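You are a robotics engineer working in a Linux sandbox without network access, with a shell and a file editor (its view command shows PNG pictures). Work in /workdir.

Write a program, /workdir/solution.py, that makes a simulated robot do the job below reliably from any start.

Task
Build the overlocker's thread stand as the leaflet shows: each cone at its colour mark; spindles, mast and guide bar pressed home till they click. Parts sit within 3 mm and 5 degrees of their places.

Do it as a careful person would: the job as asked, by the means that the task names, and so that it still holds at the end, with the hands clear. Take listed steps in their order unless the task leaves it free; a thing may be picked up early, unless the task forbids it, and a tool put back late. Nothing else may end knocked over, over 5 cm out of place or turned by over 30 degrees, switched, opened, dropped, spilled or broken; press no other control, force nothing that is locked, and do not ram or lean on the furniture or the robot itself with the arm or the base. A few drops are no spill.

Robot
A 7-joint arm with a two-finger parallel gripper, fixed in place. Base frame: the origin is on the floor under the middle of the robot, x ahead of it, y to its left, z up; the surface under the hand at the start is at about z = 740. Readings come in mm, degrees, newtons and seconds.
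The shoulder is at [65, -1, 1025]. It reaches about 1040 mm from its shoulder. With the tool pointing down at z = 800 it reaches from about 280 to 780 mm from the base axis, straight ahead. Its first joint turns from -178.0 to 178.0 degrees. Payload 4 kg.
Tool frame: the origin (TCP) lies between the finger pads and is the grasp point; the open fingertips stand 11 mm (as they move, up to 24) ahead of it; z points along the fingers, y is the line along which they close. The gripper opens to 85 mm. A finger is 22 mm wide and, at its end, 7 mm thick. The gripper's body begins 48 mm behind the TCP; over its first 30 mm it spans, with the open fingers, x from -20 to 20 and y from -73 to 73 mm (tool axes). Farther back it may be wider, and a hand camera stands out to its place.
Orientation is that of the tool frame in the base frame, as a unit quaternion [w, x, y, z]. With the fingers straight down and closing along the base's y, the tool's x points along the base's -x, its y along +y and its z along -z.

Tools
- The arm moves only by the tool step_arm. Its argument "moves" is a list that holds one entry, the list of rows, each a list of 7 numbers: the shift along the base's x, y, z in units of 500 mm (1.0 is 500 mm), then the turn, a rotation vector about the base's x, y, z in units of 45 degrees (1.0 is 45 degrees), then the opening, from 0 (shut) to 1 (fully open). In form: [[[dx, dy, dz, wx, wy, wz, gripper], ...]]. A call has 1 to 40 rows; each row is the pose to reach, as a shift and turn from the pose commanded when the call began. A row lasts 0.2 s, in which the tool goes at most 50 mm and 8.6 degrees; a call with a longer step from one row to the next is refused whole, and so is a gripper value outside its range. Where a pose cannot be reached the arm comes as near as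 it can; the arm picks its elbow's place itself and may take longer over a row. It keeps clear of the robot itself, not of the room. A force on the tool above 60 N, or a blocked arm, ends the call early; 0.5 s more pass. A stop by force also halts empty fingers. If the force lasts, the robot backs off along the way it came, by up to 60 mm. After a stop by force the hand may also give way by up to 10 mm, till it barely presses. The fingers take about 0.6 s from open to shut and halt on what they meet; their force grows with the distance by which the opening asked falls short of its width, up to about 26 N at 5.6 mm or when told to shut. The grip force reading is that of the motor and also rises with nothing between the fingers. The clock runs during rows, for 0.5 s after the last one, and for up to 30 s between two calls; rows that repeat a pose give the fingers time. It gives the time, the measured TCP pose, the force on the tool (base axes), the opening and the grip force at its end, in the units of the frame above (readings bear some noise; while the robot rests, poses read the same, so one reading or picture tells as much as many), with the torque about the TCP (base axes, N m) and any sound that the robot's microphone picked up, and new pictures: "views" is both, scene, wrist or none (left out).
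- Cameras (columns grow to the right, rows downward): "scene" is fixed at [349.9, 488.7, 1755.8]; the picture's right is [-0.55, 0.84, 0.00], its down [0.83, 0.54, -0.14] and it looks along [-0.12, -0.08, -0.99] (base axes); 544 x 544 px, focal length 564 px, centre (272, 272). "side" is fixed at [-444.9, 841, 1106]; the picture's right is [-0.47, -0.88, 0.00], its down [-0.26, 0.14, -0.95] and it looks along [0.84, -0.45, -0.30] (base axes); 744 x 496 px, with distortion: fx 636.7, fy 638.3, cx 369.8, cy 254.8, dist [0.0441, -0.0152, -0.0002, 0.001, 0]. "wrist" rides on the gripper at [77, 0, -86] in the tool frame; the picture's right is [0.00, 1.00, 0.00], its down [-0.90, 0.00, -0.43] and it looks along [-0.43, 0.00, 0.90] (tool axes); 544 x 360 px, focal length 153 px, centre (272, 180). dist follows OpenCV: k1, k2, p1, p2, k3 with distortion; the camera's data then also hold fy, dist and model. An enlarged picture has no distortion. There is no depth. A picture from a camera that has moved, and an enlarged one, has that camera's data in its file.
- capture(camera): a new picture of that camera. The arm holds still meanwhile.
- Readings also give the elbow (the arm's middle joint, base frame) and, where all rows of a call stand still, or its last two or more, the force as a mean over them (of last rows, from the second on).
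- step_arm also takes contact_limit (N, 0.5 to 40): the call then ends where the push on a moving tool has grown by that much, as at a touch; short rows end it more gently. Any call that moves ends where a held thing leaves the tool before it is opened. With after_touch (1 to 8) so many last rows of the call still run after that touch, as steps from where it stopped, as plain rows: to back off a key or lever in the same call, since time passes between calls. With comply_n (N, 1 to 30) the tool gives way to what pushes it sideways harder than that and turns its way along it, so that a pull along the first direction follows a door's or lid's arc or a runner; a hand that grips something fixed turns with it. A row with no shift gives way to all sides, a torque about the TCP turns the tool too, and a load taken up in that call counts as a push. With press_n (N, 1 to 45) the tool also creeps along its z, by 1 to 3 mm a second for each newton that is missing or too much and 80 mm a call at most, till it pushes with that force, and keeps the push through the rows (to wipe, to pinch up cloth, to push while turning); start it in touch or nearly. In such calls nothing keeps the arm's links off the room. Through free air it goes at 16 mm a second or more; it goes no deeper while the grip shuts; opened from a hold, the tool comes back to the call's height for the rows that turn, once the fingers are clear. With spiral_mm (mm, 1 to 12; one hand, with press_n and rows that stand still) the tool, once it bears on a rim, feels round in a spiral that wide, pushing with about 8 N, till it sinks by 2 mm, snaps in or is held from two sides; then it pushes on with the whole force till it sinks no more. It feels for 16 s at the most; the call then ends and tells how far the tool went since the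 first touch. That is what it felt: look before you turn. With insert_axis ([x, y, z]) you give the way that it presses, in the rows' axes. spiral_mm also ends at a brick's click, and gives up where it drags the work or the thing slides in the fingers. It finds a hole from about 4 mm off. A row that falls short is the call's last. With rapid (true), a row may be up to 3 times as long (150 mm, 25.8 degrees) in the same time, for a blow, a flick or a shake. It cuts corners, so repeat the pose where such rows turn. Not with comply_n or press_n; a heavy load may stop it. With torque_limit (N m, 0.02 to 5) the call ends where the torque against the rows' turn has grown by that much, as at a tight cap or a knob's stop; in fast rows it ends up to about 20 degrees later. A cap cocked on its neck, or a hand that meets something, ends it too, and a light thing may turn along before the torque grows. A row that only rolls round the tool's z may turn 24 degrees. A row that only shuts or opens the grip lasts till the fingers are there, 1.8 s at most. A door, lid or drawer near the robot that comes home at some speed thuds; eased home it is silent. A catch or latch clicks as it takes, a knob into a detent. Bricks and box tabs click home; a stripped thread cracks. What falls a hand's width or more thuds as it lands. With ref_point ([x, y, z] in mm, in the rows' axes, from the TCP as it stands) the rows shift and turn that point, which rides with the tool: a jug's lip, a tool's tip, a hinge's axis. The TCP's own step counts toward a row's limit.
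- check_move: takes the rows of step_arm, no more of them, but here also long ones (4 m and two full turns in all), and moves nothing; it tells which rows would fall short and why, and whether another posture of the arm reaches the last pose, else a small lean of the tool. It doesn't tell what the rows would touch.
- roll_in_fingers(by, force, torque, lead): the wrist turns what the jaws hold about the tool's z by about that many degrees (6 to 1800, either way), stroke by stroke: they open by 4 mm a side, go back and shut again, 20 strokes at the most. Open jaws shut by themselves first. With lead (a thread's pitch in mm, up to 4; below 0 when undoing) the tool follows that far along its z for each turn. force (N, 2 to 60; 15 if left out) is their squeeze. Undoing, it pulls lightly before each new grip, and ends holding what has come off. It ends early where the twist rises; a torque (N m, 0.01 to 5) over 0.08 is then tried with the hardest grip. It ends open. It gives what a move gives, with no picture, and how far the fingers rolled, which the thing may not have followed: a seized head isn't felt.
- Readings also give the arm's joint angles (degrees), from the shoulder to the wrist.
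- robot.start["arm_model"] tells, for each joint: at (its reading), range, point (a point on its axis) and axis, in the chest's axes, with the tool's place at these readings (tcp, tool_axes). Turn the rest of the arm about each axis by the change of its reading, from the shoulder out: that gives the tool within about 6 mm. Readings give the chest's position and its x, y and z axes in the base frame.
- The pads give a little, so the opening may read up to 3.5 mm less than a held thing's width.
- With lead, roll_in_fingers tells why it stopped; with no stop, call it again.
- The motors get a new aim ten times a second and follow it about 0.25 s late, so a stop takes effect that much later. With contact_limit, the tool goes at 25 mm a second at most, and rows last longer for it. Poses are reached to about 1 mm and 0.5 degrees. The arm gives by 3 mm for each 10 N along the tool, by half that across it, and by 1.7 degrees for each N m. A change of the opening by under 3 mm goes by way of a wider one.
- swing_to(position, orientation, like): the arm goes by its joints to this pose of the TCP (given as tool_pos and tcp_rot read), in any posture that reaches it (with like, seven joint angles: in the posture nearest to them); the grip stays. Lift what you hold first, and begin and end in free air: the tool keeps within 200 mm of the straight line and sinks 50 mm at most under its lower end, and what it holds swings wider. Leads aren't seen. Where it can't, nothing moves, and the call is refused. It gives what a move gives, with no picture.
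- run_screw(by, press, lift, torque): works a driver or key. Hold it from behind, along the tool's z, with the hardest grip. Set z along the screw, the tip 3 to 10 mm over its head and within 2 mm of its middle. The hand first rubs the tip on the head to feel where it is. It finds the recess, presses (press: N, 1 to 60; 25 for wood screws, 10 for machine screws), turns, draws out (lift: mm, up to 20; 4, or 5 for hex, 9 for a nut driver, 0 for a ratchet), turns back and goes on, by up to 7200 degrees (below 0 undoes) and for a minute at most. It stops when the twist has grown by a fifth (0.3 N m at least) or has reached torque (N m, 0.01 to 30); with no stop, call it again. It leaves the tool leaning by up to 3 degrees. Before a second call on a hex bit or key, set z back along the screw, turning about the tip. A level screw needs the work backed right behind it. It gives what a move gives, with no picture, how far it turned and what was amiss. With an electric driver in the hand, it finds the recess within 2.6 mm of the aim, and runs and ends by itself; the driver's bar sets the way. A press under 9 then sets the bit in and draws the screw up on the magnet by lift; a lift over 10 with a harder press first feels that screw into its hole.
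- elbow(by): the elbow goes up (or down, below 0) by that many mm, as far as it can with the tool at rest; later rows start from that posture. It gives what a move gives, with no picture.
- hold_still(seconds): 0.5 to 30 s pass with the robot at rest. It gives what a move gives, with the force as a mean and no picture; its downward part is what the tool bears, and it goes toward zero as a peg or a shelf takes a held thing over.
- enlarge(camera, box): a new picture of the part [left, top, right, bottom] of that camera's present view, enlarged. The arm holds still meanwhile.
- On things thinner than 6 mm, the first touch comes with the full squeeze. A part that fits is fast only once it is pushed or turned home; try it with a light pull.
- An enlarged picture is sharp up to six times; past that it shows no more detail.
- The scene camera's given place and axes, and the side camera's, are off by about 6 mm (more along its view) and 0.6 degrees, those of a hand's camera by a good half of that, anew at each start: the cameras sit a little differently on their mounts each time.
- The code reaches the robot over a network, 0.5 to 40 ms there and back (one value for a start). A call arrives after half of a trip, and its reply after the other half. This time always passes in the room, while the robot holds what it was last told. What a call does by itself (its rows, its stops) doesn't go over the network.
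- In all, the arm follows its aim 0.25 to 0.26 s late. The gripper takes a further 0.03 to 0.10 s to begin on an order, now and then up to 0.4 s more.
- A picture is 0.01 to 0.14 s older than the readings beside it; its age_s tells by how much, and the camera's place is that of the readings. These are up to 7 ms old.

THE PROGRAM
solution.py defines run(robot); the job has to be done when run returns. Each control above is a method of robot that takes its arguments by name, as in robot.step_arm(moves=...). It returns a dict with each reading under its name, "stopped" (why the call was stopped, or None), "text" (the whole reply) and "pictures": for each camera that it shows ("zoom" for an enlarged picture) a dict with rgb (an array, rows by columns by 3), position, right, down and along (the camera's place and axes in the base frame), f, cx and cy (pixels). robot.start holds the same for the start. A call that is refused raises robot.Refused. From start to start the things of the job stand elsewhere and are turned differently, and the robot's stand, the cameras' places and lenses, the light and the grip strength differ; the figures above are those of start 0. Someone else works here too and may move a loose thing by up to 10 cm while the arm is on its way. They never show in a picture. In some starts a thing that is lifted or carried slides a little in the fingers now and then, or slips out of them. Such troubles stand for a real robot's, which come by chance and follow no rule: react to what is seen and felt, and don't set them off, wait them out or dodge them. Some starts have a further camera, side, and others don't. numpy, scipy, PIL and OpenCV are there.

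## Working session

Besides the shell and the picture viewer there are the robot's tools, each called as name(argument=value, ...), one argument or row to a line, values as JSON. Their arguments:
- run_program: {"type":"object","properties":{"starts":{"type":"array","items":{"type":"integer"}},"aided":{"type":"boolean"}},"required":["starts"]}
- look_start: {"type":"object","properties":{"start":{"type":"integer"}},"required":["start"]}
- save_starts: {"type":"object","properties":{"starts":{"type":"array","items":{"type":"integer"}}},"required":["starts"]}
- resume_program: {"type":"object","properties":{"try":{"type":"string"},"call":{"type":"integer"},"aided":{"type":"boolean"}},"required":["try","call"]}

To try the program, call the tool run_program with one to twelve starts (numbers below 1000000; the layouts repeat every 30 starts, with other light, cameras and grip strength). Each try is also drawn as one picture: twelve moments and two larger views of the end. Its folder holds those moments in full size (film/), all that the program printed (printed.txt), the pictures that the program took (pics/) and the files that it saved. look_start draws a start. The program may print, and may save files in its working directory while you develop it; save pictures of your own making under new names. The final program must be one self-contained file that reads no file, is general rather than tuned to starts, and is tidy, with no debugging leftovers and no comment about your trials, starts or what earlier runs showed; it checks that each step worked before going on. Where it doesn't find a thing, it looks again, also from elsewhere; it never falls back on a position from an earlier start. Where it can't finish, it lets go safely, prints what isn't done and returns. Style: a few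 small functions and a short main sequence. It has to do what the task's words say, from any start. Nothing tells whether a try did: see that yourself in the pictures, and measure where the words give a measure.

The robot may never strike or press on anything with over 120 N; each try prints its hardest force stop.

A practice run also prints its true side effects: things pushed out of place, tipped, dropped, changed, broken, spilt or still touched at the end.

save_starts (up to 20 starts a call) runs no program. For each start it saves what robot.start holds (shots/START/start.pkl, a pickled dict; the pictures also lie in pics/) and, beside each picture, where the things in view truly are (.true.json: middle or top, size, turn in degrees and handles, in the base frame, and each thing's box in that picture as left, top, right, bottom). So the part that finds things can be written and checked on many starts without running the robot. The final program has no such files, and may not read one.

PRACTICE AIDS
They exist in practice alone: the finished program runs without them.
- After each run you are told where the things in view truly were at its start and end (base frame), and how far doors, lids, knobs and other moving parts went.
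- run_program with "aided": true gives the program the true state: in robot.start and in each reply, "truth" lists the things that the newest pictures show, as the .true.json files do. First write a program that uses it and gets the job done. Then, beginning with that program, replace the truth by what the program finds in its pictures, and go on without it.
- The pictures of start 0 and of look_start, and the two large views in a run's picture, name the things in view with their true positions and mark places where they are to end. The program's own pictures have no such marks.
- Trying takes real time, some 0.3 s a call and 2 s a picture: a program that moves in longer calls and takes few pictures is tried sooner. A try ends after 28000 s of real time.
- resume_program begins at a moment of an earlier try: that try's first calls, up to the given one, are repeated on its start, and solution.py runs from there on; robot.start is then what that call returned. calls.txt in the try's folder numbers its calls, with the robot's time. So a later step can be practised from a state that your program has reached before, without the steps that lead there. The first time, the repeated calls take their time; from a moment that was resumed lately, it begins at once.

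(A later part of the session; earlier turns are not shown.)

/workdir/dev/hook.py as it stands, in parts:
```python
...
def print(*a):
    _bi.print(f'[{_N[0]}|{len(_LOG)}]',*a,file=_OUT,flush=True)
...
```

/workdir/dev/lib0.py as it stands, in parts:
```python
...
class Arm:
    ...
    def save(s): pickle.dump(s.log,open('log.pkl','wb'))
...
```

```bash
cd /workdir && cat src/60_bench.py src/90_main.py
```

```text
# ---------------------------------------------------------------- what is where

# How each kind is laid out: (the lean of its axis, the level of its clearest edges, the turns to try).
LAID_OUT = {
    'base': (0, BASE_TOP, np.arange(0, 360, 2)),
    'block': (0, 22, np.arange(0, 90, 5)),
    'pad': (0, 8, [0]),
    'adapter': (0, 34, [0]),
    'cone': (0, 108, [0]),
    'mast': (90, 10, np.arange(0, 180, 1.5)),
    'bar': (0, 10, np.arange(0, 180, 1.5)),
}
# The leans in which a part may come to rest after a fall, the steadiest first.
LEANS = {'spindle': (90, 0), 'pad': (0, 30, 75), 'adapter': (0, 106, 180), 'cone': (0, 94),
         'mast': (90, 70, 45), 'bar': (0, 90)}
# Where a kind's colour is read, and the range of (brightness, red over green, blue over green) it lies in.
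TINTS = {
    'base': (line((-150, 20, 24), (150, 20, 24)), (-9, -9, -9), (9, 9, 9)),
    'block': (circle(12, 22), (-1.2, 0.1, -0.7), (0.5, 0.5, -0.1)),
    'spindle': (circle(2, 74), (-1.2, -0.12, -0.12), (1, 0.12, 0.2)),
    'pad': (circle(17, 8), (-1.7, -0.12, -0.06), (-0.4, 0.12, 0.2)),
    'adapter': (circle(9, 34), (-1.5, -1.2, -0.9), (0.3, -0.2, -0.12)),
    'cone': (circle(9.5, 108), (-0.7, -0.12, -0.17), (1, 0.15, 0.12)),
    'mast': (line((0, 5, 0), (0, 5, 250)), (-1.6, -0.2, -0.25), (1, 0.2, 0.25)),
    'bar': (line((-110, 0, 6), (110, 0, 6)), (-0.5, -0.12, -0.17), (1, 0.15, 0.12)),
}
WALL_BEHIND_LEAFLET, LEAFLET_LEAN = 108, 12.8
STEEP = 30, 35, 25, 40, 20, 15, 45
VIEW = 190, 160     # half the size of the table's patch that one scan covers


@dataclass(eq=False)
class Thing:
    kind: str
    place: np.ndarray
    quality: float = 1
    colour: int = None
    built: bool = False
    astray: bool = False    # found again after a mishap; it may rest on other things

    @property
    def shape(self):
        return SHAPES[self.kind]

    @property
    def count(self):
        """How many like it there are."""
        return 4 if self.kind in ('spindle', 'pad', 'adapter') else 1

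    @property
    def middle(self):
        return apply(self.place, self.shape.size[2] / 2 * Z)

    @property
    def top(self):
        return apply(self.place, self.shape.corners())[:, 2].max()

    @property
    def screen(self):
        """A box that hides what lies behind this thing."""
        return self.place, *self.shape.corners()[[0, -1]] * ((0.75, 0.75, 1) if self.shape.round else 1)

    def gap(self, points):
        """How far points are from the column under this thing's top; height counts threefold."""
        size, top = self.shape.size, self.top
        if self.kind == 'bar' and lean(self.place) < 20:
            top = top - np.interp(abs((points - self.middle) @ self.place[:3, 0]), (20, 45), (0, 9))
        if self.shape.round and lean(self.place) < 20:
            radius = size[0] / 2
            if self.kind == 'cone':
                radius = np.interp(points[:, 2] - self.place[2, 3], (10, 99, 101), (26.3, 19.5, 12.3))
            beside = norm((points - self.middle)[:, :2], axis=1) - radius
        else:
            level = abs(self.place[2, :3]) < 0.7
            beside = (abs((points - self.middle) @ self.place[:3, :3]) - size / 2)[:, level].max(1)
        return np.maximum(beside, 3 * (points[:, 2] - top))


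class Bench:
    """What stands on the table, and the ways to look at it and to move over it."""

    def __init__(self, arm):
        self.arm, self.things, self.white, self.marks = arm, [], None, None
        self.base = self.room = self.held = self.hold = self.grasp = None
        self.failed = []        # tool poses of grasps that did not work out
        self.untouched = []     # pictures of the table from before the work began

    def of(self, kind, built=False):
        return [thing for thing in self.things if thing.kind == kind and thing.built == built]

    def changed(self, gone, come=()):
        """The bench as it would be with some things gone and others come."""
        bench = copy.copy(self)
        bench.things = [t for t in self.things if t not in gone] + list(come)
        return bench

    def window(self, spot):
        """The level pose on the table under a spot."""
        return pose((*spot[:2], self.room[2, 3]), rotvec(self.room))

    def tint(self, picture, points, rank=50):
        """(brightness, red over green, blue over green) as logarithms, against the base's colour."""
        r, g, b = np.log((picture.colour(points, rank) + 1) / self.white)
        return np.array([(r + g + b) / 3, r - g, b - g])

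    def room_gap(self, points):
        """How far points are from the table, the leaflet and the wall."""
        x, y, z = apply(inv(self.room), points).T
        leaflet = np.max([z * np.tan(np.radians(LEAFLET_LEAN)) - y, abs(x) - 215, z - 300], axis=0)
        return np.min([3 * z, leaflet, WALL_BEHIND_LEAFLET - y], axis=0)

    def clearance(self, points, skip=None):
        near = [t for t in self.things if t is not skip and t is not self.held
                and norm((t.middle - points[0])[:2]) < 250 + max(t.shape.size[:2]) / 2]
        return min([self.room_gap(points).min()] + [thing.gap(points).min() for thing in near])

    # ---- moving

    def safe_height(self, *tools):
        """The TCP's height at which the hand and its load pass over everything."""
        hang = [27]
        if self.held:
            hang += [T[2, 3] - apply(T @ self.hold, self.held.shape.corners())[:, 2].min() for T in tools]
        return max([self.room[2, 3] + 108] + [t.top for t in self.things if t is not self.held]) + max(hang) + 30

    def headroom(self, points):
        """How far points are above the table and all that stands under or close beside them."""
        flat = points * (1, 1, 0) + self.room[2, 3] * Z
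        clutter = 45 * (abs(apply(inv(self.base.place), flat)[:, 0]) > 350)    # beyond the patch with the parts
        floors = [np.where(self.room_gap(flat + 20 * Z) < 10, np.inf, flat[:, 2] + clutter)]
        floors += [np.where(t.gap(flat) < 20, t.top, 0) for t in self.things]
        return (points[:, 2] - np.max(floors, axis=0)).min()

    def lowered(self, way):
        """That way, rising no sooner than the hand and its load must, so that a part has not far to fall."""
        load = np.vstack([hand_points(self.grasp.width), apply(self.hold, self.held.shape.skin())])
        way, heights = way[:1] + in_steps(distinct(way), 35), [self.arm.aim[2, 3]]
        for T in way:
            spare = min(self.headroom(apply(T, load)) - 25, T[2, 3] - heights[-1])
            while spare > 0 and not self.arm.reaches(raised(T, -spare), -90):
                spare -= 20
            heights.append(T[2, 3] - max(spare, 0))
        return [raised(T, height - T[2, 3]) for T, height in zip(way, heights[2:] + heights[-1:])]

    def travel(self, goal):
        """Up, over by a lane well clear of the leaflet and of the table's edge, and down to the goal."""
        arm, start = self.arm, self.arm.aim
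        height = self.safe_height(start, goal)
        up, over = (raised(T, max(0, height - T[2, 3])) for T in (start, goal))
        way = [up, over]
        if norm(over[:3, 3] - up[:3, 3]) > 100 or norm(rotvec(goal @ inv(start))) > 30:
            backs = [apply(inv(self.room), T[:3, 3])[1] for T in way]
            lane = [pose(self.room[:3, 1] * (np.clip(y, -200 if self.held else y, -110) - y)) @ T
                    for T, y in zip(way, backs)]
            ends = np.array([(*T[:3, 3], arm.twist(T), hand_tilt(T)) for T in lane])
            way[1:1] = [hand_pose(place, arm.outward(place) + twist, tilt)
                        for *place, twist, tilt in np.linspace(*ends, 7)]
        way = [arm.within_reach(T) for T in way]
        way = distinct([start, *(self.lowered(way) if self.held else way), goal])
        stopped = arm.follow(way[1:])
        if stopped or not arm.is_at(goal, 6):
            arm.come_to_rest()
            if stopped or arm.follow([goal]) or not arm.is_at(goal, 6):
                raise Trouble('the arm was stopped on its way')

    def straighten_arm(self):
        """If the arm is cramped, its elbow has wandered or its wrist flipped, swings it upright, high in front."""
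        arm, place = self.arm, apply(self.room, (-100, -230, 0))
        joints = arm.reply['joint angles']
        if not (arm.cramped or abs(joints[2]) > 30 or abs(joints[4]) > 90 or joints[5] < 0):
            return
        print('  STRAIGHTEN', joints)  #dbg
        for tilt in (5, 25, 45, 5):
            T = hand_pose(place, arm.outward(place), tilt)
            T = raised(T, self.safe_height(T, arm.aim) + 50 - place[2])
            with contextlib.suppress(Trouble):
                self.travel(T)
            with contextlib.suppress(Trouble):
                return arm.swing(T)
            print('  REFUSED', arm.reply['joint angles'])  #dbg
            arm.note(arm.call('elbow', by=300))
        raise Trouble('the arm cannot be straightened')

    def go_look(self, point, distance, turn=0, tilts=(15, 20, 10, 25, 5, 30, 35, 40)):
        """Brings the hand camera to that distance from a point, with a free view of it."""
        self.straighten_arm()
        for extra, side, tilt in itertools.product((0, 40, 80, 120), (0, 30, -30, 60, -60), tilts):
            T = hand_pose((0, 0, 0), bearing(self.room[:3, 1]) + turn + side, tilt)
            T[:3, 3] = point - apply(T, self.arm.mount[:3, 3] + unit(np.array([-0.15, 0, 1])) * (distance + extra))
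            if (self.arm.reaches(T) and self.arm.reaches(raised(T, max(0, self.safe_height(T) - T[2, 3])))
                    and self.clearance(apply(T, hand_points(self.arm.opening))) > 25):
                return self.travel(T)
        raise Trouble('no view of that spot is within reach')

    # ---- looking

    def has_its_colour(self, picture, thing):
        """Whether a thing looks like its kind in colour; notes a cone's thread colour."""
        spot, low, high = TINTS[thing.kind]
        thread, lying = circle(16, 99), thing.shape.round and lean(thing.place) > 45
        if lying:
            width, _, length = thing.shape.size
            spot = thread = np.vstack([line((x, 0, 0.2 * length), (x, 0, 0.8 * length))
                                       for x in np.linspace(-0.3, 0.3, 4) * width])
        if thing.kind == 'cone':
            gaps = norm(self.marks - self.tint(picture, apply(thing.place, thread[:, 0])), axis=1)
            thing.colour = int(np.argmin(gaps))
            if lying:
                return gaps.min() < 0.7
        rank = 85 if lying and thing.kind == 'spindle' else 50    # its flanks mirror the table
        tint = self.tint(picture, apply(thing.place, spot[:, 0]), rank)
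        return np.all((low < tint) & (tint < high))

    def out_of_base(self, shape, place):
        """The nearest pose on the table that does not reach into the base, whose side hides and mirrors a part."""
        skin = apply(place, shape.skin())
        if self.base.gap(skin).min() > 0 or skin[:, 2].min() > self.room[2, 3] + 1:
            return place
        middle = pose(skin.mean(0), rotvec(self.base.place))
        moves = [middle @ pose(by * axis, turn * Z) @ inv(middle)
                 for by, axis, turn in itertools.product(np.arange(-3, 3.1, 0.25), (X, Y), np.arange(-3, 3.1, 0.5))]
        return min(moves, key=lambda M: 9 * max(0, -self.base.gap(apply(M, skin)).min())
                   + norm(apply(M, skin) - skin) / np.sqrt(len(skin))) @ place

    def see_again(self, picture, thing):
        """Measures a known thing anew; it becomes doubtful if it isn't there."""
        place, quality, shown = fit_resting([picture], thing.shape, thing.place)
        seen = quality > (0.4 if thing.astray or thing.kind == 'block' else 0.55) and shown > 0.35
        thing.place = self.out_of_base(thing.shape, place) if seen else thing.place
        thing.quality = quality + 0.05 if seen else 0
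        return seen

    def notice(self, picture, spot, half, kinds):
        """Brings what is known of these kinds round a spot up to date, as far as they rest as they were laid out."""
        window = self.window(spot)
        kept = [t for t in self.things if t.built]
        loose = [t for t in self.things if not t.built]
        for thing in loose:
            if (thing.kind in kinds and (abs(apply(inv(window), thing.middle)[:2]) < half).all()
                    and picture.shows(apply(thing.place, thing.shape.corners())).all()):
                self.see_again(picture, thing)
        for kind in kinds:
            for place, quality, shown in matches(picture, kind, window, half, 6):
                thing = Thing(kind, place, quality)
                if quality > (0.5 if kind == 'block' else 0.62) and shown > 0.8 and self.has_its_colour(picture, thing):
                    loose.append(thing)
        for thing in sorted(loose, key=lambda t: (not t.quality, not t.astray, t.kind == 'pad', t.kind == 'mast',
                                                  -t.quality)):
            if thing.astray and thing.quality or self.is_possible(thing, kept):
                kept.append(thing)
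        self.things = kept

    def is_possible(self, thing, others):
        """Whether a thing could be where it seems to be, beside the others."""
        core = apply(thing.place, thing.shape.corners() * (0.6, 0.6, 1))
        core = np.vstack([core, thing.middle]) * (1, 1, 0) + (self.room[2, 3] + 1) * Z
        rivals = [t for t in others if {t.kind, thing.kind} != {'spindle', 'block'}]
        alike = sum((t.kind, t.colour) == (thing.kind, thing.colour) for t in others)
        most = 8 if thing.quality and thing.count > 1 else thing.count
        return alike < most and self.room_gap(core).min() > 0 and all(t.gap(core).min() > 0 for t in rivals)

    def count_spindles(self, picture, block):
        """Notes in which of the block's holes a spindle stands."""
        holes = [Thing('spindle', block.place @ pose((x, y, 4))) for x, y in BLOCK_HOLES]
        if block.quality and picture.shows(np.array([apply(t.place, 74 * Z) for t in holes])).all():
            self.things = [t for t in self.things if t.kind != 'spindle' or t.built or t.astray]
            filled = [t for t in holes if self.has_its_colour(picture, t)]
            if len(filled) + sum(t.kind == 'spindle' for t in self.things) > 4:    # one may lie across a hole
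                filled = [t for t in filled if fit_free([picture], t.shape, t.place, 2, 2)[1] > 0.52]
            self.things += filled

    def scan(self, spot, turn=0, but=None):
        """Looks at the table round a spot, for all kinds but one."""
        spot = self.window(spot)[:3, 3]
        self.go_look(spot, 360, turn)
        picture = self.arm.look(spot + circle(160, 0)[:, 0])
        self.notice(picture, spot, VIEW, [kind for kind in LAID_OUT if kind not in ('base', but)])
        for block in self.of('block'):
            self.count_spindles(picture, block)
        return picture

    def survey_spots(self):
        return self.on_table([(0, -50), (-270, -30), (-270, -220), (0, -230), (270, -220), (270, -30)])
< truncated lines 284-371 >
...kind, place, quality, astray=True)
            if quality > 0.4 and self.is_new_one(thing, wanted, pictures, earlier):
                earlier.append(thing)
                yield thing

    def suspects(self, picture, spot, wanted):
        """The few things round a spot that are new in a scan and are like the wanted part."""
        kind = wanted.kind
        laid_out = matches(picture, kind, self.window(spot), VIEW, 6) if kind in LAID_OUT else []
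        guesses = self.seats(kind) + self.nests(kind) + [place for place, *_ in laid_out]
        if kind == 'spindle':
            picture.overlook_unchanged(self.untouched, (self.room[2, 3], self.base.top))
        tiles = [spot + self.room[:3, :2] @ shift for shift in itertools.product((-110, 0, 110), repeat=2)]
        found = list(itertools.islice(self.candidates([picture], wanted, guesses, tiles, (55, 55)), 3))
        print('  suspects', [(apply(inv(self.base.place), t.middle).round(), round(lean(t.place)), float(round(t.quality, 2))) for t in found])  #dbg
        return found

    def examine(self, suspect):
        """Looks closely at a suspect from three sides; returns what may be the wanted part there."""
        pictures, point, size = [], suspect.middle, max(suspect.shape.size)
        for turn, tilts in ((-45, STEEP), (0, (-5, 0, 5, 10, 20, 45)), (45, STEEP)):
            with contextlib.suppress(Trouble):
                self.go_look(point, max(180, size), turn, tilts)
                pictures.append(self.arm.look(point + circle(size / 2 + 25, 0)[:, 0]))
        return self.measure(pictures, suspect) if len(pictures) > 1 else []

    def measure(self, pictures, suspect):
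        found = self.candidates(pictures, suspect, [suspect.place], [suspect.middle], (35, 35))
        found = list(itertools.islice(found, 2))
        for thing in found:
            thing.place, thing.quality = polish(pictures, thing.shape, thing.place)
            print('  examine', apply(inv(self.base.place), thing.middle), round(lean(thing.place), 1), round(bearing((inv(self.base.place) @ thing.place)[:3, 2])), round(thing.quality, 2), self.is_borne(thing, 3))  #dbg
            if not self.is_caught(thing):
                self.put_on_floor(pictures, thing)
        return [thing for thing in found if self.is_borne(thing, 3)]

    def put_on_floor(self, pictures, thing):
        """Prefers a plain rest on the table or on a level top to a freely measured pose that is much the same."""
        shape, skin = thing.shape, apply(thing.place, thing.shape.skin())
        angle = min(LEANS[thing.kind], key=lambda angle: abs(angle - lean(thing.place)))
        turn = bearing(thing.place[:3, 2]) - 90 if angle % 180 else bearing(thing.place[:3, 0])
        place = pose(turn=turn * Z) @ shape.rest(angle)
        floors = [self.room[2, 3]] + [t.top for t in self.things if t.quality and t.gap(skin).min() < 9]
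        place[:2, 3] += (thing.middle - apply(place, shape.size[2] / 2 * Z))[:2]
        place[2, 3] += min(floors, key=lambda floor: abs(floor - skin[:, 2].min()))
        place, quality, shown = max((fit_resting(pictures, shape, place @ pose(side * X), 3) for side in (-1, 0, 1)),
                                    key=lambda f: f[1])
        quality *= min(1, shown + 0.2)
        spun = place @ pose(turn=bearing((inv(place) @ thing.place)[:3, 0]) * Z)
        misfit = abs(skin - apply(spun, shape.skin()))[:, 2].max()
        print('   resting', round(quality, 2), round(shown, 2), apply(inv(self.base.place), Thing(thing.kind, place).middle), round(misfit, 1))  #dbg
        if misfit < 6.5 or quality > thing.quality - 0.05:
            thing.place, thing.quality = self.out_of_base(shape, place), (quality + thing.quality) / 2

    def find(self, wanted):
        """The loose parts like the wanted one; searches till all of them, or at last any, are accounted for."""
        def alike():
            return [t for t in self.things if (t.kind, t.colour) == (wanted.kind, wanted.colour)]

        def loose():
            return [t for t in alike() if t.quality and not t.built]

        def missing():
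            return sum(t.quality > 0 for t in alike()) < wanted.count

        def accept(least):
            best = max(seen, key=lambda t: t.quality, default=None)
            if best and best.quality > least and missing():
                self.things.append(best)
                seen[:] = [t for t in seen if norm(t.middle - best.middle) > 20]

        last, examined, seen = [t.middle for t in alike() if not t.quality][-1:], [], []
        spots = [*last, *self.survey_spots()]
        spots.sort(key=lambda spot: sum(norm(spot - point) for point in last))
        for turn, least in ((0, 0.52), (50, 0.49), (-50, 0.46), (25, 0.46), (-25, 0.43)):
            for spot in itertools.takewhile(lambda _: missing(), spots):
                picture = self.scan(spot, turn, but=wanted.kind)
                for suspect in self.suspects(picture, spot, wanted) if missing() else []:
                    if missing() and all(norm(suspect.middle - point) > 15 for point in examined):
                        examined.append(suspect.middle)
                        seen += self.examine(suspect)
                        accept(0.62)
            accept(least)
            examined.clear()
            self.things = [t for t in self.things if t.quality or t not in alike()]
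            if loose():
                return loose()
        raise Lost(f'no loose {wanted.kind} is to be seen')

    def find_strays(self):
        """Searches for every part that is not where it was, so that the hand does not run into it."""
        while stray := first(t for t in self.things if t.kind in HANDLING and not t.quality):
            with contextlib.suppress(Lost):
                self.find(stray)

    # ---- the base

    def seat(self, kind, slot):
        """The pose of a part that is home."""
        return self.base.place @ pose((slot, 0, HANDLING[kind].seat))

    def check_base(self, slot=0, share=1.1):
        """Measures the base anew, from that share of its length round a slot; tells whether it is still there."""
        shape = SHAPES['base']
        picture = self.arm.look(apply(self.base.place, shape.corners() * (share, 1.1, 1) + slot * 0.6 * X))
        parts = [(t.place, t.shape) for t in self.things if t.built and t is not self.base]
        if self.held:
            parts.append((self.arm.tool @ self.hold, self.held.shape))
        picture.screens += [(place, *shape.corners()[[0, -1]]) for place, shape in parts]
        place, quality, shown = fit_resting([picture], shape, self.base.place, 3)
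        print('  base', apply(inv(self.base.place) @ place, slot * X)[:2] - (slot, 0), round(quality, 2), round(shown, 2))  #dbg
        if quality > 0.6:
            self.move_base(place)
        return quality > 0.6 or shown < 0.05

    def find_base(self):
        """Makes sure of the base's place, and searches round it if it has been moved."""
        if not self.check_base():
            picture = self.arm.look(apply(self.base.place, rectangle(520, 280, BASE_TOP)[:, 0]))
            last, (place, quality) = self.base.place, best_base(picture, self.base.place, (130, 130))
            self.move_base(place if quality else last)
            if not self.check_base():
                self.move_base(last)
                raise Trouble('the base is not to be seen')

    def move_base(self, place):
        for thing in self.things:
            if thing.built and thing is not self.base:
                thing.place = place @ inv(self.base.place) @ thing.place
        self.base.place = place


def matches(picture, kind, window, half, count, reach=4):
    """(pose, quality, share shown) of the best matches in a window for a kind as it is laid out."""
    shape, (angle, level, turns) = SHAPES[kind], LAID_OUT[kind]
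    guesses = propose(picture, shape, shape.rest(angle), level, window, half, turns, count)
    return [fit_resting([picture], shape, guess, reach) for guess in guesses]


def best_base(picture, window, half):
    """The best match for the base in a window, and its quality."""
    fits = [(place, quality * shown) for place, quality, shown in matches(picture, 'base', window, half, 3, 6)]
    return max(fits, key=lambda f: f[1], default=(None, 0))


def spot_base(arm):
    """The base's rough pose, from the scene camera; the arm moves aside if it is in the way."""
    for side in (0, -35, 70, -105):
        if side:
            out = arm.outward(arm.tool[:3, 3]) + side
            with contextlib.suppress(Trouble):
                arm.swing(hand_pose(apply(pose(arm.shoulder + 60 * Z, out * Z), 380 * X), out, 10))
        picture = Picture(arm.call('capture', camera='scene')['pictures']['scene'])
        eye, along = picture.camera[:3, 3], picture.camera[:3, 2]
        window = pose(eye + along * (TABLE - eye[2]) / along[2])
        place, quality = best_base(picture, window, (400, 400))
        if quality > 0.55:
            return place
    raise Trouble('the base is not to be seen')


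def find_leaflet(picture, base):
    """The level pose at the middle of the leaflet's foot: paper just inside its outline, none outside."""
    leaning, shape = pose(2 * Z, -LEAFLET_LEAN * X), SHAPES['leaflet']
    rim = np.vstack([line((-210, 0, 0), (210, 0, 0))[:, 0], *(line((x, 0, 0), (x, 0, 90), spacing=3)[:, 0]
                                                              for x in (-213.5, 213.5))])
    inward = np.where(rim[:, 2:] > 0, -np.sign(rim[:, :1]) * X, Z)
    shifts = np.array(list(itertools.product(range(-240, 241, 3), range(42, 130, 2), [0])))
    _, green, blue = np.moveaxis(picture.rgb + 1, 2, 0)
    white = picture.colour(apply(base, TINTS['base'][0][:, 0]))
    paper = np.clip(np.minimum(green / white[1], blue / white[2]), 0.3, 0.85).astype(np.float32)
    scores = {}
    for turn in range(-8, 9, 2):
        room = base @ pose(turn=turn * Z)
        inner, outer = (picture.read(paper, picture.project(apply(room, apply(leaning, rim + side * inward)
                                                                  + shifts[:, None]))) for side in (3, -4))
        contrast = (inner - outer).mean(1)
        scores[contrast.max()] = room @ pose(shifts[contrast.argmax()])
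    print('  leaflet', max(scores))  #dbg
    if max(scores) < 0.1:
        raise Trouble('the leaflet is not to be seen')
    return fit_resting([picture], shape, scores[max(scores)] @ leaning, 3)[0] @ inv(leaning)


def set_up(arm):
    """Finds base and leaflet, calibrates the hand camera on the base, and reads the colour marks."""
    bench, shape = Bench(arm), SHAPES['base']
    base = spot_base(arm)
    bench.room = base @ pose(45 * Y)
    with contextlib.suppress(Trouble):    # else the arm is straightened on its way to the first look
        arm.swing(hand_pose(apply(base, (0, -200, 280)), bearing(base[:3, 1]), 20))
    arm.grip(85)
    bench.go_look(apply(base, (0, 0, 0)), 380)
    overview = arm.look(apply(base, [(-260, -90, 0), (260, -90, 0), (-330, 130, 150), (330, 130, 150)]))
    base, quality = best_base(overview, base, (120, 120))
    if quality < 0.35:
        raise Trouble('the hand camera does not find the base')
    pictures = [overview]
    for turn, tilts, distance in ((0, (5, 10, 15, 20), 260), (65, (25,), 240), (-65, (25,), 240), (0, (30, 25), 220)):
        bench.go_look(apply(base, BASE_TOP * Z), distance, turn, tilts)
        pictures.append(arm.look(apply(base, shape.corners() * 1.1)))
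    x, quality, _ = fit(pictures, shape, lambda x, p: (p.given @ pose(x[:3], x[3:6]), base @ pose(x[6:9], x[9] * Z)),
                        (4, 4, 8, 0.5, 0.5, 0.5, 10, 10, 1, 2), 10)
    if quality < 0.7:
        raise Trouble('the hand camera could not be calibrated')
    arm.correction, base = pose(x[:3], x[3:6]), base @ pose(x[6:9], x[9] * Z)
    overview.camera = overview.given @ arm.correction
    bench.base = Thing('base', base, built=True)
    bench.things.append(bench.base)
    bench.white = overview.colour(apply(base, TINTS['base'][0][:, 0]))
    bench.marks = np.array([bench.tint(overview, apply(base, circle(3, BASE_TOP, x=x, y=MARK_Y)[:, 0])) for x in HOLES])
    bench.room = find_leaflet(overview, base)
    return bench


# ---------------------------------------------------------------- the job

STEPS = [(kind, slot, mark if kind == 'cone' else None) for kind in ('spindle', 'pad', 'adapter', 'cone')
         for mark, slot in enumerate(HOLES)] + [('mast', 0, None), ('bar', 0, None)]


def persist(action, tries, remedy=None):
    """Does something; after a mishap, applies the remedy and tries again."""
    for attempt in range(tries):
        try:
            if attempt and remedy:
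                remedy()
            return action()
        except Trouble as trouble:
            print('TROUBLE', trouble)  #dbg
            if attempt == tries - 1 or isinstance(trouble, Lost):
                raise
            print(f'Trying again: {trouble}.')


def survey(bench):
    bench.untouched = [bench.scan(spot) for spot in bench.survey_spots()]


def in_order(bench, steps):
    """The leaflet's order; of the cones the nearest goes first, so that none is carried over another."""
    way = {t.colour: norm(t.middle - apply(bench.base.place, -100 * Y)) for t in bench.of('cone')}
    return sorted(steps, key=lambda step: (list(HANDLING).index(step[0]), way.get(step[2], 0)))


def inspect(bench):
    """From well clear of the stand, looks whether the cones, and the bar on its mast, are still in place."""
    doubted = bench.of('cone', built=True) + bench.of('bar', built=True)
    for turn in (0, 40, -40):
        if doubted:
            bench.go_look(bench.base.middle + 120 * Z, 330, turn, (45, 40, 50, 35))
            doubted = [t for t in doubted if not is_seen_in_place(bench, t)]
    if doubted:
        raise Trouble('not seen in place: ' + ', '.join(t.kind for t in doubted))


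def undone(bench, steps):
    return [step for step in steps if not (bench and is_done(bench, *step[:2]))]


def build(bench, steps):
    for step in undone(bench, steps):
        build_in(bench, *step)


def run(robot):
    arm, bench = Arm(robot), None
    try:
        bench = persist(lambda: set_up(arm), 3)
        persist(lambda: survey(bench), 3, lambda: recover(bench))
        steps = in_order(bench, STEPS)
        steps = prepare(bench, steps)  #dbg
        for count in range(1, len(steps) + 1):
            persist(lambda: build(bench, steps[:count]), 8, lambda: recover(bench))
        persist(lambda: inspect(bench), 2, lambda: recover(bench))
        print('The thread stand is built.')
    except Trouble as trouble:
        if bench:
            with contextlib.suppress(Trouble):
                persist(lambda: recover(bench), 3)
        left = ', '.join(kind for kind, *_ in undone(bench, STEPS))
        print(f'Stopped: {trouble}. Not done:', left or 'the last check')


def prepare(bench, left): return left  #dbg
```

```bash
cd /workdir && cat src/50_arm.py; sed -n 280,375p src/60_bench.py
```

```text
# ---------------------------------------------------------------- the arm

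class Arm:
    """The robot's controls in terms of poses."""

    def __init__(self, robot):
        self.robot, self.opening, self.correction = robot, 85, np.eye(4)
        self.clicked = self.popped = self.cramped = False
        self.note(robot.start)
        self.wrist_data = robot.start['pictures']['wrist']
        self.mount = inv(self.tool) @ camera_pose(self.wrist_data)
        model = robot.start['arm_model']
        shoulder, elbow, wrist = np.array(model['point'])[[1, 3, 5]]
        self.shoulder = np.add(robot.start['chest position'], [*model['point'][0][:2], shoulder[2]])
        self.links = norm(elbow - shoulder), norm(wrist - elbow), norm(model['tcp'] - wrist)

    def note(self, reply, aim=None):
        """Takes in a reply's readings and the pose now commanded, if known; tells whether the move ended early."""
        self.reply, self.width, self.force = reply, reply['grip_width'], np.array(reply['wrist_force'])
        self.tool = pose(reply['tool_pos'])
        self.tool[:3, :3] = Rotation.from_quat(np.roll(reply['tcp_rot'], -1)).as_matrix()
        fell_short = 'out of reach' in reply['text']
        self.aim = self.tool if aim is None or reply['stopped'] or fell_short else aim
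        self.cramped |= fell_short
        self.clicked |= any(word in str(reply.get('heard')) for word in ('snap', 'click'))
        if 'pop' in str(reply.get('heard')):
            self.popped = True
            raise Trouble('a part was pulled out again')
        if self.opening == 0 and self.width < 4:
            self.opening = 5
            raise Trouble('the fingers are empty')
        return bool(reply['stopped']) or fell_short

    def call(self, control, **arguments):
        try:
            return getattr(self.robot, control)(**arguments)
        except self.robot.Refused as refusal:
            raise Trouble(f'{control} was refused: {refusal}') from refusal

    def outward(self, point):
        return bearing(point - self.shoulder)

    def twist(self, T):
        """How far the camera's side of the hand is turned from straight outward."""
        return wrap(bearing(T[:3, 1]) + 90 - self.outward(T[:3, 3]))

    def reaches(self, T, bend=15):
        """Whether the arm gets to T with its elbow up and its wrist bent down by at least that much."""
        upper, fore, hand = self.links
        way = T[:3, 3] - hand * T[:3, 2] - self.shoulder
        length, out = norm(way), unit(way * (1, 1, 0))
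        if not (280 < length < upper + fore - 10 and way @ out > 150):
            return False
        drop = np.arccos((fore ** 2 + length ** 2 - upper ** 2) / (2 * fore * length)) - np.arcsin(way[2] / length)
        along = T[:3, 2] @ (out * np.cos(drop) - Z * np.sin(drop))
        under = T[:3, 2] @ (-out * np.sin(drop) - Z * np.cos(drop))
        return under > np.sin(np.radians(bend)) and along > np.cos(np.radians(110)) and abs(self.twist(T)) < 166

    def within_reach(self, T):
        """That pose, with the hand tilted otherwise if the arm's joints call for it."""
        poses = (T @ pose(turn=by * Y) for by in sorted(range(-60, 61, 10), key=abs))
        return next((tilted for tilted in poses if self.reaches(tilted, -90)), T)

    def follow(self, waypoints, step=40, **options):
        """Moves straight from pose to pose; tells whether it was stopped."""
        path = in_steps([self.aim, *waypoints], step)
        while path:
            count = next((k for k, T in enumerate(path[:39]) if norm(rotvec(T @ inv(self.aim))) > 150), 39)
            chunk, path = path[:count], path[count:]
            rows = [[*(T[:3, 3] - self.aim[:3, 3]) / 500, *rotvec(T @ inv(self.aim)) / 45, self.opening / 85]
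                    for T in chunk + chunk[-1:]]
            if self.note(self.call('step_arm', moves=[np.array(rows).tolist()], views='none', **options), chunk[-1]):
                return True
        return False

    def settle(self, T):
        """Goes the short way to T, and takes out what is then left between it and the measured pose."""
        for _ in range(3):
            if self.follow([T @ inv(self.tool) @ self.aim]) or self.is_at(T, 0.4):
                return

    def come_to_rest(self):
        """Reads the commanded pose anew, since the reading at a sudden stop is taken while the arm still swings."""
        self.note(self.call('hold_still', seconds=0.5))

    def is_at(self, T, within):
        return norm(T[:3, 3] - self.tool[:3, 3]) < within and norm(rotvec(T @ inv(self.tool))) < 0.7 * within

    def grip(self, opening):
        self.opening = float(np.clip(opening, 0, 85))
        self.follow([self.aim])

    def swing(self, T):
        """Goes to T in an upright posture."""
        like = [self.outward(T[:3, 3]), 15, 0, 100, 0, 50, 0]
        turn = np.roll(Rotation.from_matrix(T[:3, :3]).as_quat(), 1)
        if self.note(self.call('swing_to', position=T[:3, 3].tolist(), orientation=turn.tolist(), like=like)):
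            raise Trouble('the arm was stopped in its swing')
        self.cramped = False

    def look(self, points):
        """An enlarged picture of these points from the hand camera."""
        data = self.wrist_data
        size = np.array(data['rgb'].shape[1::-1])
        local = apply(inv(self.tool @ self.mount @ self.correction), points)
        pixels = local[:, :2] / np.maximum(local[:, 2:], 20) * data['f'] + (data['cx'], data['cy'])
        pixels = np.clip(pixels, 0, size)
        half = size / 2 * np.clip(np.max(np.ptp(pixels, axis=0) / size), 1 / 6, 0.9)
        middle = np.clip((pixels.min(0) + pixels.max(0)) / 2, half, size - half)
        reply = self.call('enlarge', camera='wrist', box=[int(v) for v in (*(middle - half), *(middle + half))])
        hand = [(self.tool, *box) for box in hand_boxes(self.width - 2.5)[:-3]]
        return Picture(reply['pictures']['zoom'], self.correction, hand)


        return picture

    def survey_spots(self):
        return self.on_table([(0, -50), (-270, -30), (-270, -220), (0, -230), (270, -220), (270, -30)])

    def on_table(self, spots):
        """Points on the table, given sideways from the base's middle and backward from the leaflet's foot."""
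        across = apply(inv(self.room), self.base.middle)[0]
        return apply(self.room, [(across + x, y, 0) for x, y in spots])

    def free_spots(self, thing, angle):
        """Poses with that lean on the bare table round the base, the farthest from all things first."""
        reach = 320 - max(thing.shape.size) / 2
        spots, options = self.on_table(itertools.product(np.linspace(-reach, reach, 29), range(-280, -59, 20))), []
        others = [t for t in self.things if t is not thing]
        turns = {'mast': (90, -90), 'bar': (0, 180)}.get(thing.kind, (0,) if angle < 45 else (180, 90, -90, 0))
        for turn in turns:
            rest = pose(turn=rotvec(self.room) + turn * Z) @ thing.shape.rest(angle)
            rest = pose(-apply(rest, thing.shape.size[2] / 2 * Z) * (1, 1, 0)) @ rest
            points = (spots[:, None] + apply(rest, thing.shape.edges[::2, 0]) * (1, 1, 0)).reshape(-1, 3)
            gaps = np.array([t.gap(points).reshape(len(spots), -1).min(1) for t in others])
            merit = (gaps.T - [(t.top - self.room[2, 3]) / 4 for t in others]).min(1).clip(None, 55)
            merit[(gaps.min(0) < 8) | (gaps[others.index(self.base)] < 30)] = -np.inf
            for _ in range(4):
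                best = np.argmax(merit)
                options.append((merit[best], pose(spots[best]) @ rest))
                merit[norm(spots - spots[best], axis=1) < 80] = -np.inf
        return [place for merit, place in sorted(options, key=lambda option: -option[0]) if merit > -np.inf]

    # ---- searching

    def seats(self, kind):
        return [self.seat(kind, slot) for slot in ((0,) if kind in ('mast', 'bar') else HOLES)]

    def socket(self, thing):
        """The seat that a part is in or on its way down to, if any."""
        how = HANDLING[thing.kind]
        for seat in self.seats(thing.kind):
            off = inv(seat) @ thing.place
            if norm(off[:2, 3]) < 4 and -5 < off[2, 3] < how.entry - how.seat and lean(off) < 12:
                return seat
        return None

    def nests(self, kind):
        """Poses in which a fallen part may have caught in a loose thing: a spindle in its block, a cone on another."""
        if kind == 'spindle':
            return [block.place @ tipped((x, y, 10), toward, 12) for block in self.of('block')
                    for x, y in BLOCK_HOLES for toward in range(0, 360, 45)]
        return [cone.place @ pose(82 * Z) for cone in self.of('cone') if kind == 'cone']

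    def is_caught(self, thing):
        return self.socket(thing) is not None or any(
            norm((inv(nest) @ thing.place)[:3, 3]) < 9 and lean(inv(nest) @ thing.place) < 15
            for nest in self.nests(thing.kind))

    def is_borne(self, thing, within):
        """Whether a part rests on something, rather than in the air or, unless it is plain to see, inside a thing."""
        others = [t for t in self.things if t.quality and not (t.kind == 'spindle' and t.built)]
        lowered, lifted = (min(gap(apply(raised(thing.place, by), thing.shape.skin())).min()
                               for gap in [self.room_gap] + [t.gap for t in others]) for by in (-within, within))
        return lowered < 0 and (lifted > -within or thing.quality > 0.7) or self.is_caught(thing)

    def hide_known(self, picture):
        """Takes the leaflet and all known things out of what a picture shows."""
        picture.screens.append((self.room @ pose(turn=-LEAFLET_LEAN * X), (-216, -14, -10), (216, 110, 300)))
        for thing in self.things:
            if thing.quality:
                picture.screens.append(thing.screen)
                picture.overlook(thing.shape, thing.place)

    def is_new_one(self, thing, wanted, pictures, earlier):
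        """Whether a match could be the wanted part, and is neither a known one nor a stretch of some long edge."""
        known = earlier + [t for t in self.things if t.kind == wanted.kind and t.quality]
        step = 0.8 * thing.shape.size[2] * Z
        onward = [thing.place @ pose(side * step) for side in (-1, 1) if lean(thing.place) > 45]
        return (all(norm(thing.middle - t.middle) > 20 for t in known)
                and any(self.has_its_colour(p, thing) for p in pictures) and thing.colour == wanted.colour
                and self.is_borne(thing, 6)
                and all(fit_free(pictures, thing.shape, place, 1, 1)[1] < 0.7 * thing.quality for place in onward))

    def candidates(self, pictures, wanted, guesses, spots, half):
        """What could be the wanted part, near the guessed poses or in any pose round the spots; the likeliest first."""
        shape, guesses, earlier = wanted.shape, list(guesses), []
        for picture in pictures:
            self.hide_known(picture)
        for spot, floor, angle in itertools.product(spots, (0, 11, 23), LEANS[wanted.kind]):
            window, rest = raised(self.window(spot), floor), shape.rest(angle)
            turns = np.arange(0, 360, max(2, 300 / max(shape.size))) if angle % 180 or not shape.round else [0]
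            level = apply(rest, shape.size[2] / 2 * Z)[2]
            guesses += [guess for p in pictures for guess in propose(p, shape, rest, level, window, half, turns, 2)]
        for place, quality in sorted((fit_free(pictures, shape, guess) for guess in guesses), key=lambda f: -f[1]):
            thing = Thing(wanted.kind, place, quality, astray=True)
            if quality > 0.4 and self.is_new_one(thing, wanted, pictures, earlier):
                earlier.append(thing)
                yield thing
```

```bash
cd /workdir && cat runs/045_start70/printed.txt; sed -n 530,570p runs/045_start70/calls.txt; ls runs/045_start70/pics | grep png | tail -40
```

```text
Trying again: the cone is no longer where it was.
Trying again: the mast does not go in.
Trying again: the arm was stopped on its way.
Trying again: the arm cannot be straightened.
Trying again: the arm cannot be straightened.
Trying again: the arm cannot be straightened.
Trying again: the arm cannot be straightened.
Trying again: the arm cannot be straightened.
Trying again: the arm cannot be straightened.
Trying again: the arm cannot be straightened.
Stopped: the arm cannot be straightened. Not done: mast, bar
530 746.7 s enlarge
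531 748.4 s step_arm
532 748.5 s enlarge
533 749.4 s step_arm
534 750.4 s step_arm
535 751.3 s step_arm
536 752.6 s step_arm
537 753.5 s step_arm
538 754.5 s step_arm
539 755.4 s step_arm
540 756.5 s step_arm
541 758.1 s step_arm
542 765.0 s step_arm
543 765.0 s enlarge
544 767.2 s step_arm
545 768.3 s hold_still
546 769.2 s step_arm
547 769.2 s enlarge
548 769.3 s enlarge
549 772.2 s step_arm
550 772.3 s enlarge
551 773.2 s step_arm
552 774.1 s step_arm
553 775.1 s step_arm
554 777.4 s step_arm
555 778.3 s step_arm
556 779.2 s step_arm
557 780.1 s step_arm
558 781.1 s step_arm
559 782.0 s step_arm
560 783.0 s step_arm
561 783.9 s step_arm
562 785.8 s step_arm
563 787.4 s step_arm
564 788.5 s step_arm
565 788.5 s enlarge
566 789.7 s step_arm
567 789.7 s enlarge
568 790.7 s step_arm
569 791.6 s step_arm
570 792.6 s step_arm
489_zoom.png
491_zoom.png
493_zoom.png
504_zoom.png
506_zoom.png
508_zoom.png
517_zoom.png
521_zoom.png
523_zoom.png
534_zoom.png
536_zoom.png
537_zoom.png
540_zoom.png
548_zoom.png
550_zoom.png
552_zoom.png
563_zoom.png
565_zoom.png
568_zoom.png
576_zoom.png
578_zoom.png
580_zoom.png
591_zoom.png
595_zoom.png
596_zoom.png
599_zoom.png
614_zoom.png
616_zoom.png
632_zoom.png
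634_zoom.png
649_zoom.png
651_zoom.png
666_zoom.png
668_zoom.png
684_zoom.png
686_zoom.png
701_zoom.png
703_zoom.png
719_zoom.png
721_zoom.png
```

```bash
cd /workdir && python3 -c "
from PIL import Image
ims=[Image.open(f'runs/045_start70/pics/{n}_zoom.png') for n in (580,591,595,596,599,614)]
print([i.size for i in ims])
w,h=ims[0].size
s=0.6
W,H=int(w*s),int(h*s)
o=Image.new('RGB',(W*3,H*2))
for k,i in enumerate(ims): o.paste(i.resize((W,H)),((k%3)*W,(k//3)*H))
o.save('pics/a.png'); print(o.size)
"; ls runs/045_start70; cat src/40_vision.py
```

```text
[(544, 360), (544, 360), (544, 360), (544, 360), (544, 360), (544, 360)]
(978, 432)
calls.txt
film
film.png
pics
printed.txt
solution.py
# ---------------------------------------------------------------- pictures

def camera_pose(data):
    T = np.eye(4)
    T[:3, :3] = Rotation.from_matrix(np.array([data['right'], data['down'], data['along']]).T).as_matrix()
    T[:3, 3] = data['position']
    return T


class Picture:
    """A picture with its camera's pose; screens are boxes (pose, low corner, high corner) that hide things."""

    def __init__(self, data, correction=np.eye(4), screens=()):
        self.given = camera_pose(data)
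        self.camera = self.given @ correction
        self.f, self.centre = data['f'], np.array([data['cx'], data['cy']])
        self.screens = list(screens)
        self.rgb = cv2.GaussianBlur(np.asarray(data['rgb'], np.float32), (0, 0), 0.8)
        self.slopes = np.gradient(self.rgb, axis=(1, 0))
        self.heeded = np.ones(self.rgb.shape[:2], np.float32)

    def project(self, points, camera=None):
        local = apply(inv(self.camera if camera is None else camera), points)
        return local[..., :2] / np.maximum(local[..., 2:], 1) * self.f + self.centre

    def read(self, image, pixels):
        pixels = np.atleast_2d(pixels - 0.5).astype(np.float32)
        return cv2.remap(image, pixels[..., 0], pixels[..., 1], cv2.INTER_LINEAR, borderMode=cv2.BORDER_REPLICATE)

    def shows(self, points):
        """Which points lie within the picture and behind no screen."""
        pixels = self.project(points)
        shown = ((pixels > 3) & (pixels < np.array(self.rgb.shape[1::-1]) - 3)).all(-1)
        for place, low, high in self.screens:
            eye = apply(inv(place), self.camera[:3, 3])
            rays = apply(inv(place), points) - eye + 1e-6
            a, b = (low - eye) / rays, (high - eye) / rays
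            shown &= np.minimum(a, b).max(-1).clip(0) > np.maximum(a, b).min(-1).clip(None, 1)
        return shown

    def covers(self, grid):
        """The same, roughly, for a fine grid of points."""
        return self.shows(grid[::4, ::4]).repeat(4, 0).repeat(4, 1)[:grid.shape[0], :grid.shape[1]]

    def overlook(self, shape, place):
        """From now on, the edges of this known shape aren't taken for those of anything else."""
        points, tangents = shape.outline(apply(inv(place), self.camera[:3, 3]))
        strokes = self.project(apply(place, np.stack([points - 4 * tangents, points + 4 * tangents], 1)))
        self.heed(cv2.polylines(np.ones_like(self.heeded), list(strokes.astype(np.int32)), False, 0, 4))

    def overlook_unchanged(self, earlier, levels):
        """Likewise the edges that any earlier picture has at the same place on one of these levels."""
        def detail(image):
            fine, coarse = (cv2.GaussianBlur(image, (0, 0), blur) for blur in (1.5, 10))
            return cv2.GaussianBlur(norm(fine - coarse, axis=2), (0, 0), 4)

        pixels = np.dstack(np.indices(self.heeded.shape)[::-1]) + 0.5
        rays = np.dstack([(pixels - self.centre) / self.f, np.ones_like(self.heeded)]) @ self.camera[:3, :3].T
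        now, changed = np.log(self.rgb + 15), True
        for old, level in itertools.product(earlier, levels):
            points = self.camera[:3, 3] + rays * (level - self.camera[2, 3]) / rays[..., 2:]
            before = np.log(old.read(old.rgb, old.project(points)) + 15)
            changed &= (detail(now - before) > 0.02 + 0.6 * detail(now)) | ~old.covers(points)
        self.heed(ndimage.maximum_filter(ndimage.minimum_filter(changed, 5), 13))

    def heed(self, mask):
        self.heeded *= mask
        self.slopes = [slope * self.heeded[..., None] for slope in self.slopes]

    def colour(self, points, rank=50):
        """The colour at those of the points that it shows, as a percentile."""
        points = points[self.shows(points)]
        if not len(points):
            return np.full(3, np.nan)
        return np.percentile(self.read(self.rgb, self.project(points)[None])[0], rank, axis=0)

    def pixel_size(self, point):
        return apply(inv(self.camera), point)[2] / self.f

    def edges_near(self, pixels, normals, reach):
        """For each pixel, how far along its normal the best edge lies, and whether there is one."""
        steps = np.arange(-int(2 * reach) - 1, int(2 * reach) + 2) / 2
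        grid = pixels[:, None] + steps[:, None] * normals[:, None]
        gx, gy = (self.read(slope, grid) for slope in self.slopes)
        nx, ny = normals.T[:, :, None, None]
        across, along = norm(gx * nx + gy * ny, axis=2), norm(gx * ny - gy * nx, axis=2)
        before, here, after = across[:, :-2], across[:, 1:-1], across[:, 2:]
        floor = 1.2 + 0.012 * norm(self.read(self.rgb, grid), axis=2)
        good = (here >= before) & (here >= after) & (across > np.maximum(floor, 1.8 * along))[:, 1:-1]
        best = np.argmax(good * np.sqrt(here) / (1 + (steps[1:-1] / reach) ** 2), axis=1)
        before, here, after, good = (v[np.arange(len(best)), best] for v in (before, here, after, good))
        return steps[best + 1] + 0.25 * (after - before) / np.maximum(2 * here - before - after, 1e-6) * good, good


def fit(pictures, shape, model, spread, reach):
    """Moves a shape till its outline lies on the pictures' edges.

    model(x, picture) gives the camera's and the shape's pose; x starts at 0, and spread is how far each
    entry may be off. Returns x, the share of the shown outline that met an edge, and the share shown.
    """
    x, spread = np.zeros(len(spread)), np.array(spread, float)
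    for width in (reach, reach, reach / 2, reach / 2, reach / 4, 0, 0, 0):
        rows, gaps, tolerances, shown, total = [], [], [], 0, 0
        for picture in pictures:
            def pixels(values, points):
                camera, place = model(values, picture)
                return picture.project(apply(place, points), camera)

            camera, place = model(x, picture)
            points, tangents = shape.outline(apply(inv(place), camera[:3, 3]))
            seen = picture.shows(apply(picture.camera @ inv(camera) @ place, points))
            shown, total, points, tangents = shown + seen.sum(), total + len(seen), points[seen], tangents[seen]
            if not seen.any():
                continue
            at, size = pixels(x, points), picture.pixel_size(apply(place, points.mean(0)))
            normals = unit(pixels(x, points + 0.1 * tangents) - at)[:, ::-1] * (1, -1)
            gap, good = picture.edges_near(at, normals, max(width / size, 0.6 / size, 2))
            slopes = [((pixels(x + 0.01 * step, points) - at) * normals).sum(1) * 100 for step in np.eye(len(x))]
            rows.append(np.array(slopes).T[good])
            gaps.append(gap[good])
            tolerances.append(np.full(good.sum(), max(0.4 * width / size, 0.25 / size, 0.6)))
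        if sum(map(len, gaps)) < 8:
            return x, 0.0, shown / total
        rows, gaps, tolerances, change = np.vstack(rows), np.hstack(gaps), np.hstack(tolerances), 0 * x
        for _ in range(5):
            weights = 0.3 / (1 + ((gaps - rows @ change) / tolerances) ** 2) ** 2
            change = np.linalg.solve(rows.T * weights @ rows + np.diag(spread ** -2),
                                     rows.T * weights @ gaps - x / spread ** 2)
        x = x + change
    return x, np.sum(abs(gaps - rows @ change) < 2 * tolerances) / shown, shown / total


def fit_resting(pictures, shape, guess, reach=4):
    """Refines the pose of a thing that can only shift and turn on the level."""
    middle = apply(guess, shape.size[2] / 2 * Z)

    def place(x):
        return pose(middle + (x[0], x[1], 0), x[2] * Z) @ pose(-middle) @ guess

    turn = 1e-3 if shape.round and lean(guess) % 179 < 1 else 5
    x, quality, shown = fit(pictures, shape, lambda x, p: (p.camera, place(x)), (10, 10, turn), reach)
    return place(x), quality, shown


def fit_free(pictures, shape, guess, spread=8, reach=5):
    """Refines the pose of a thing that may also be raised or lean; the quality is less if much of it is hidden."""
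    middle = pose(shape.size[2] / 2 * Z)

    def place(x):
        return guess @ middle @ pose(x[:3], x[3:]) @ inv(middle)

    spreads = [spread] * 5 + [1e-3 if shape.round else spread]
    x, quality, shown = fit(pictures, shape, lambda x, p: (p.camera, place(x)), spreads, reach)
    return place(x), quality * min(1, shown + 0.2)


def polish(pictures, shape, place):
    """The best of many free fits started round a pose, since glints and shadows can trap a single one."""
    middle, best = pose(shape.size[2] / 2 * Z), (place, 0)
    for x in np.random.default_rng(0).uniform(-1, 1, (80, 6)) * (3, 3, 9, 6, 4, 0):
        attempt = fit_free(pictures, shape, best[0] @ middle @ pose(x[:3], x[3:]) @ inv(middle), reach=3)
        best = max(best, attempt, key=lambda found: found[1])
    return best


def level_outline(shape, place, eye, level, depth):
    """The outline's points within that depth of a level, and their directions, as an eye sees them on the level."""
    points, tangents = shape.outline(apply(inv(place), eye))
    rays, tangents = apply(place, points) - eye, tangents @ place[:3, :3].T
    tangents = (tangents - rays * tangents[:, 2:] / rays[:, 2:]) @ (1, 1j, 0)
    keep = (abs(eye[2] + rays[:, 2] - level) < depth) & (abs(tangents) > 0.5)
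    return (eye + rays * (level - eye[2]) / rays[:, 2:])[keep, :2], tangents[keep] / abs(tangents[keep])


def propose(picture, shape, rest, level, window, half, angles, count):
    """The likeliest poses of a shape in a window, by correlating edge directions on one level.

    window is a level pose on the table, half its half size, rest the shape's pose relative to the table.
    Over a wide window the view changes too much for any edges but those near the level.
    """
    eye, depth = (3000 * Z, 12) if max(half) > 60 else (apply(inv(window), picture.camera[:3, 3]), np.inf)
    cell = max(1.3, picture.pixel_size(window[:3, 3]))
    xs, ys = (np.arange(-h, h, cell) for h in np.add(half, max(shape.size) / 2))
    grid = apply(window, np.stack([*np.meshgrid(xs, ys), np.full((len(ys), len(xs)), level)], -1))
    flat = cv2.GaussianBlur(np.log(picture.read(picture.rgb, picture.project(grid)) + 15), (0, 0), 0.8)
    gy, gx = np.gradient(flat, axis=(0, 1))
    field = ((gx + 1j * gy) ** 2).sum(2) / ((gx ** 2 + gy ** 2).sum(2) + 0.002) * picture.covers(grid)
    field *= picture.read(picture.heeded, picture.project(grid))
    size = [fft.next_fast_len(n) for n in field.shape]
    spectrum, scores = fft.fft2(field.astype(np.complex64), size), np.full(field.shape, -1.0)
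    turns, middle = np.zeros(field.shape), pose(-apply(rest, shape.size[2] / 2 * Z) * (1, 1, 0)) @ rest
    for angle in angles:
        points, directions = level_outline(shape, pose(turn=angle * Z) @ middle, eye, level, depth)
        kernel, (columns, rows) = np.zeros(size, np.complex64), np.round(points / cell).astype(int).T
        np.add.at(kernel, (rows % size[0], columns % size[1]), -directions ** 2 / len(points))
        score = fft.ifft2(spectrum * np.conj(fft.fft2(kernel))).real[:len(ys), :len(xs)]
        turns[score > scores] = angle
        scores = np.maximum(scores, score)
    scores *= np.outer(abs(ys) <= half[1], abs(xs) <= half[0])
    rows, columns = np.nonzero((scores == ndimage.maximum_filter(scores, int(14 / cell))) & (scores > 0.25))
    return [window @ pose((xs[columns[k]], ys[rows[k]], 0), turns[rows[k], columns[k]] * Z) @ middle
            for k in np.argsort(-scores[rows, columns])[:count]]
```

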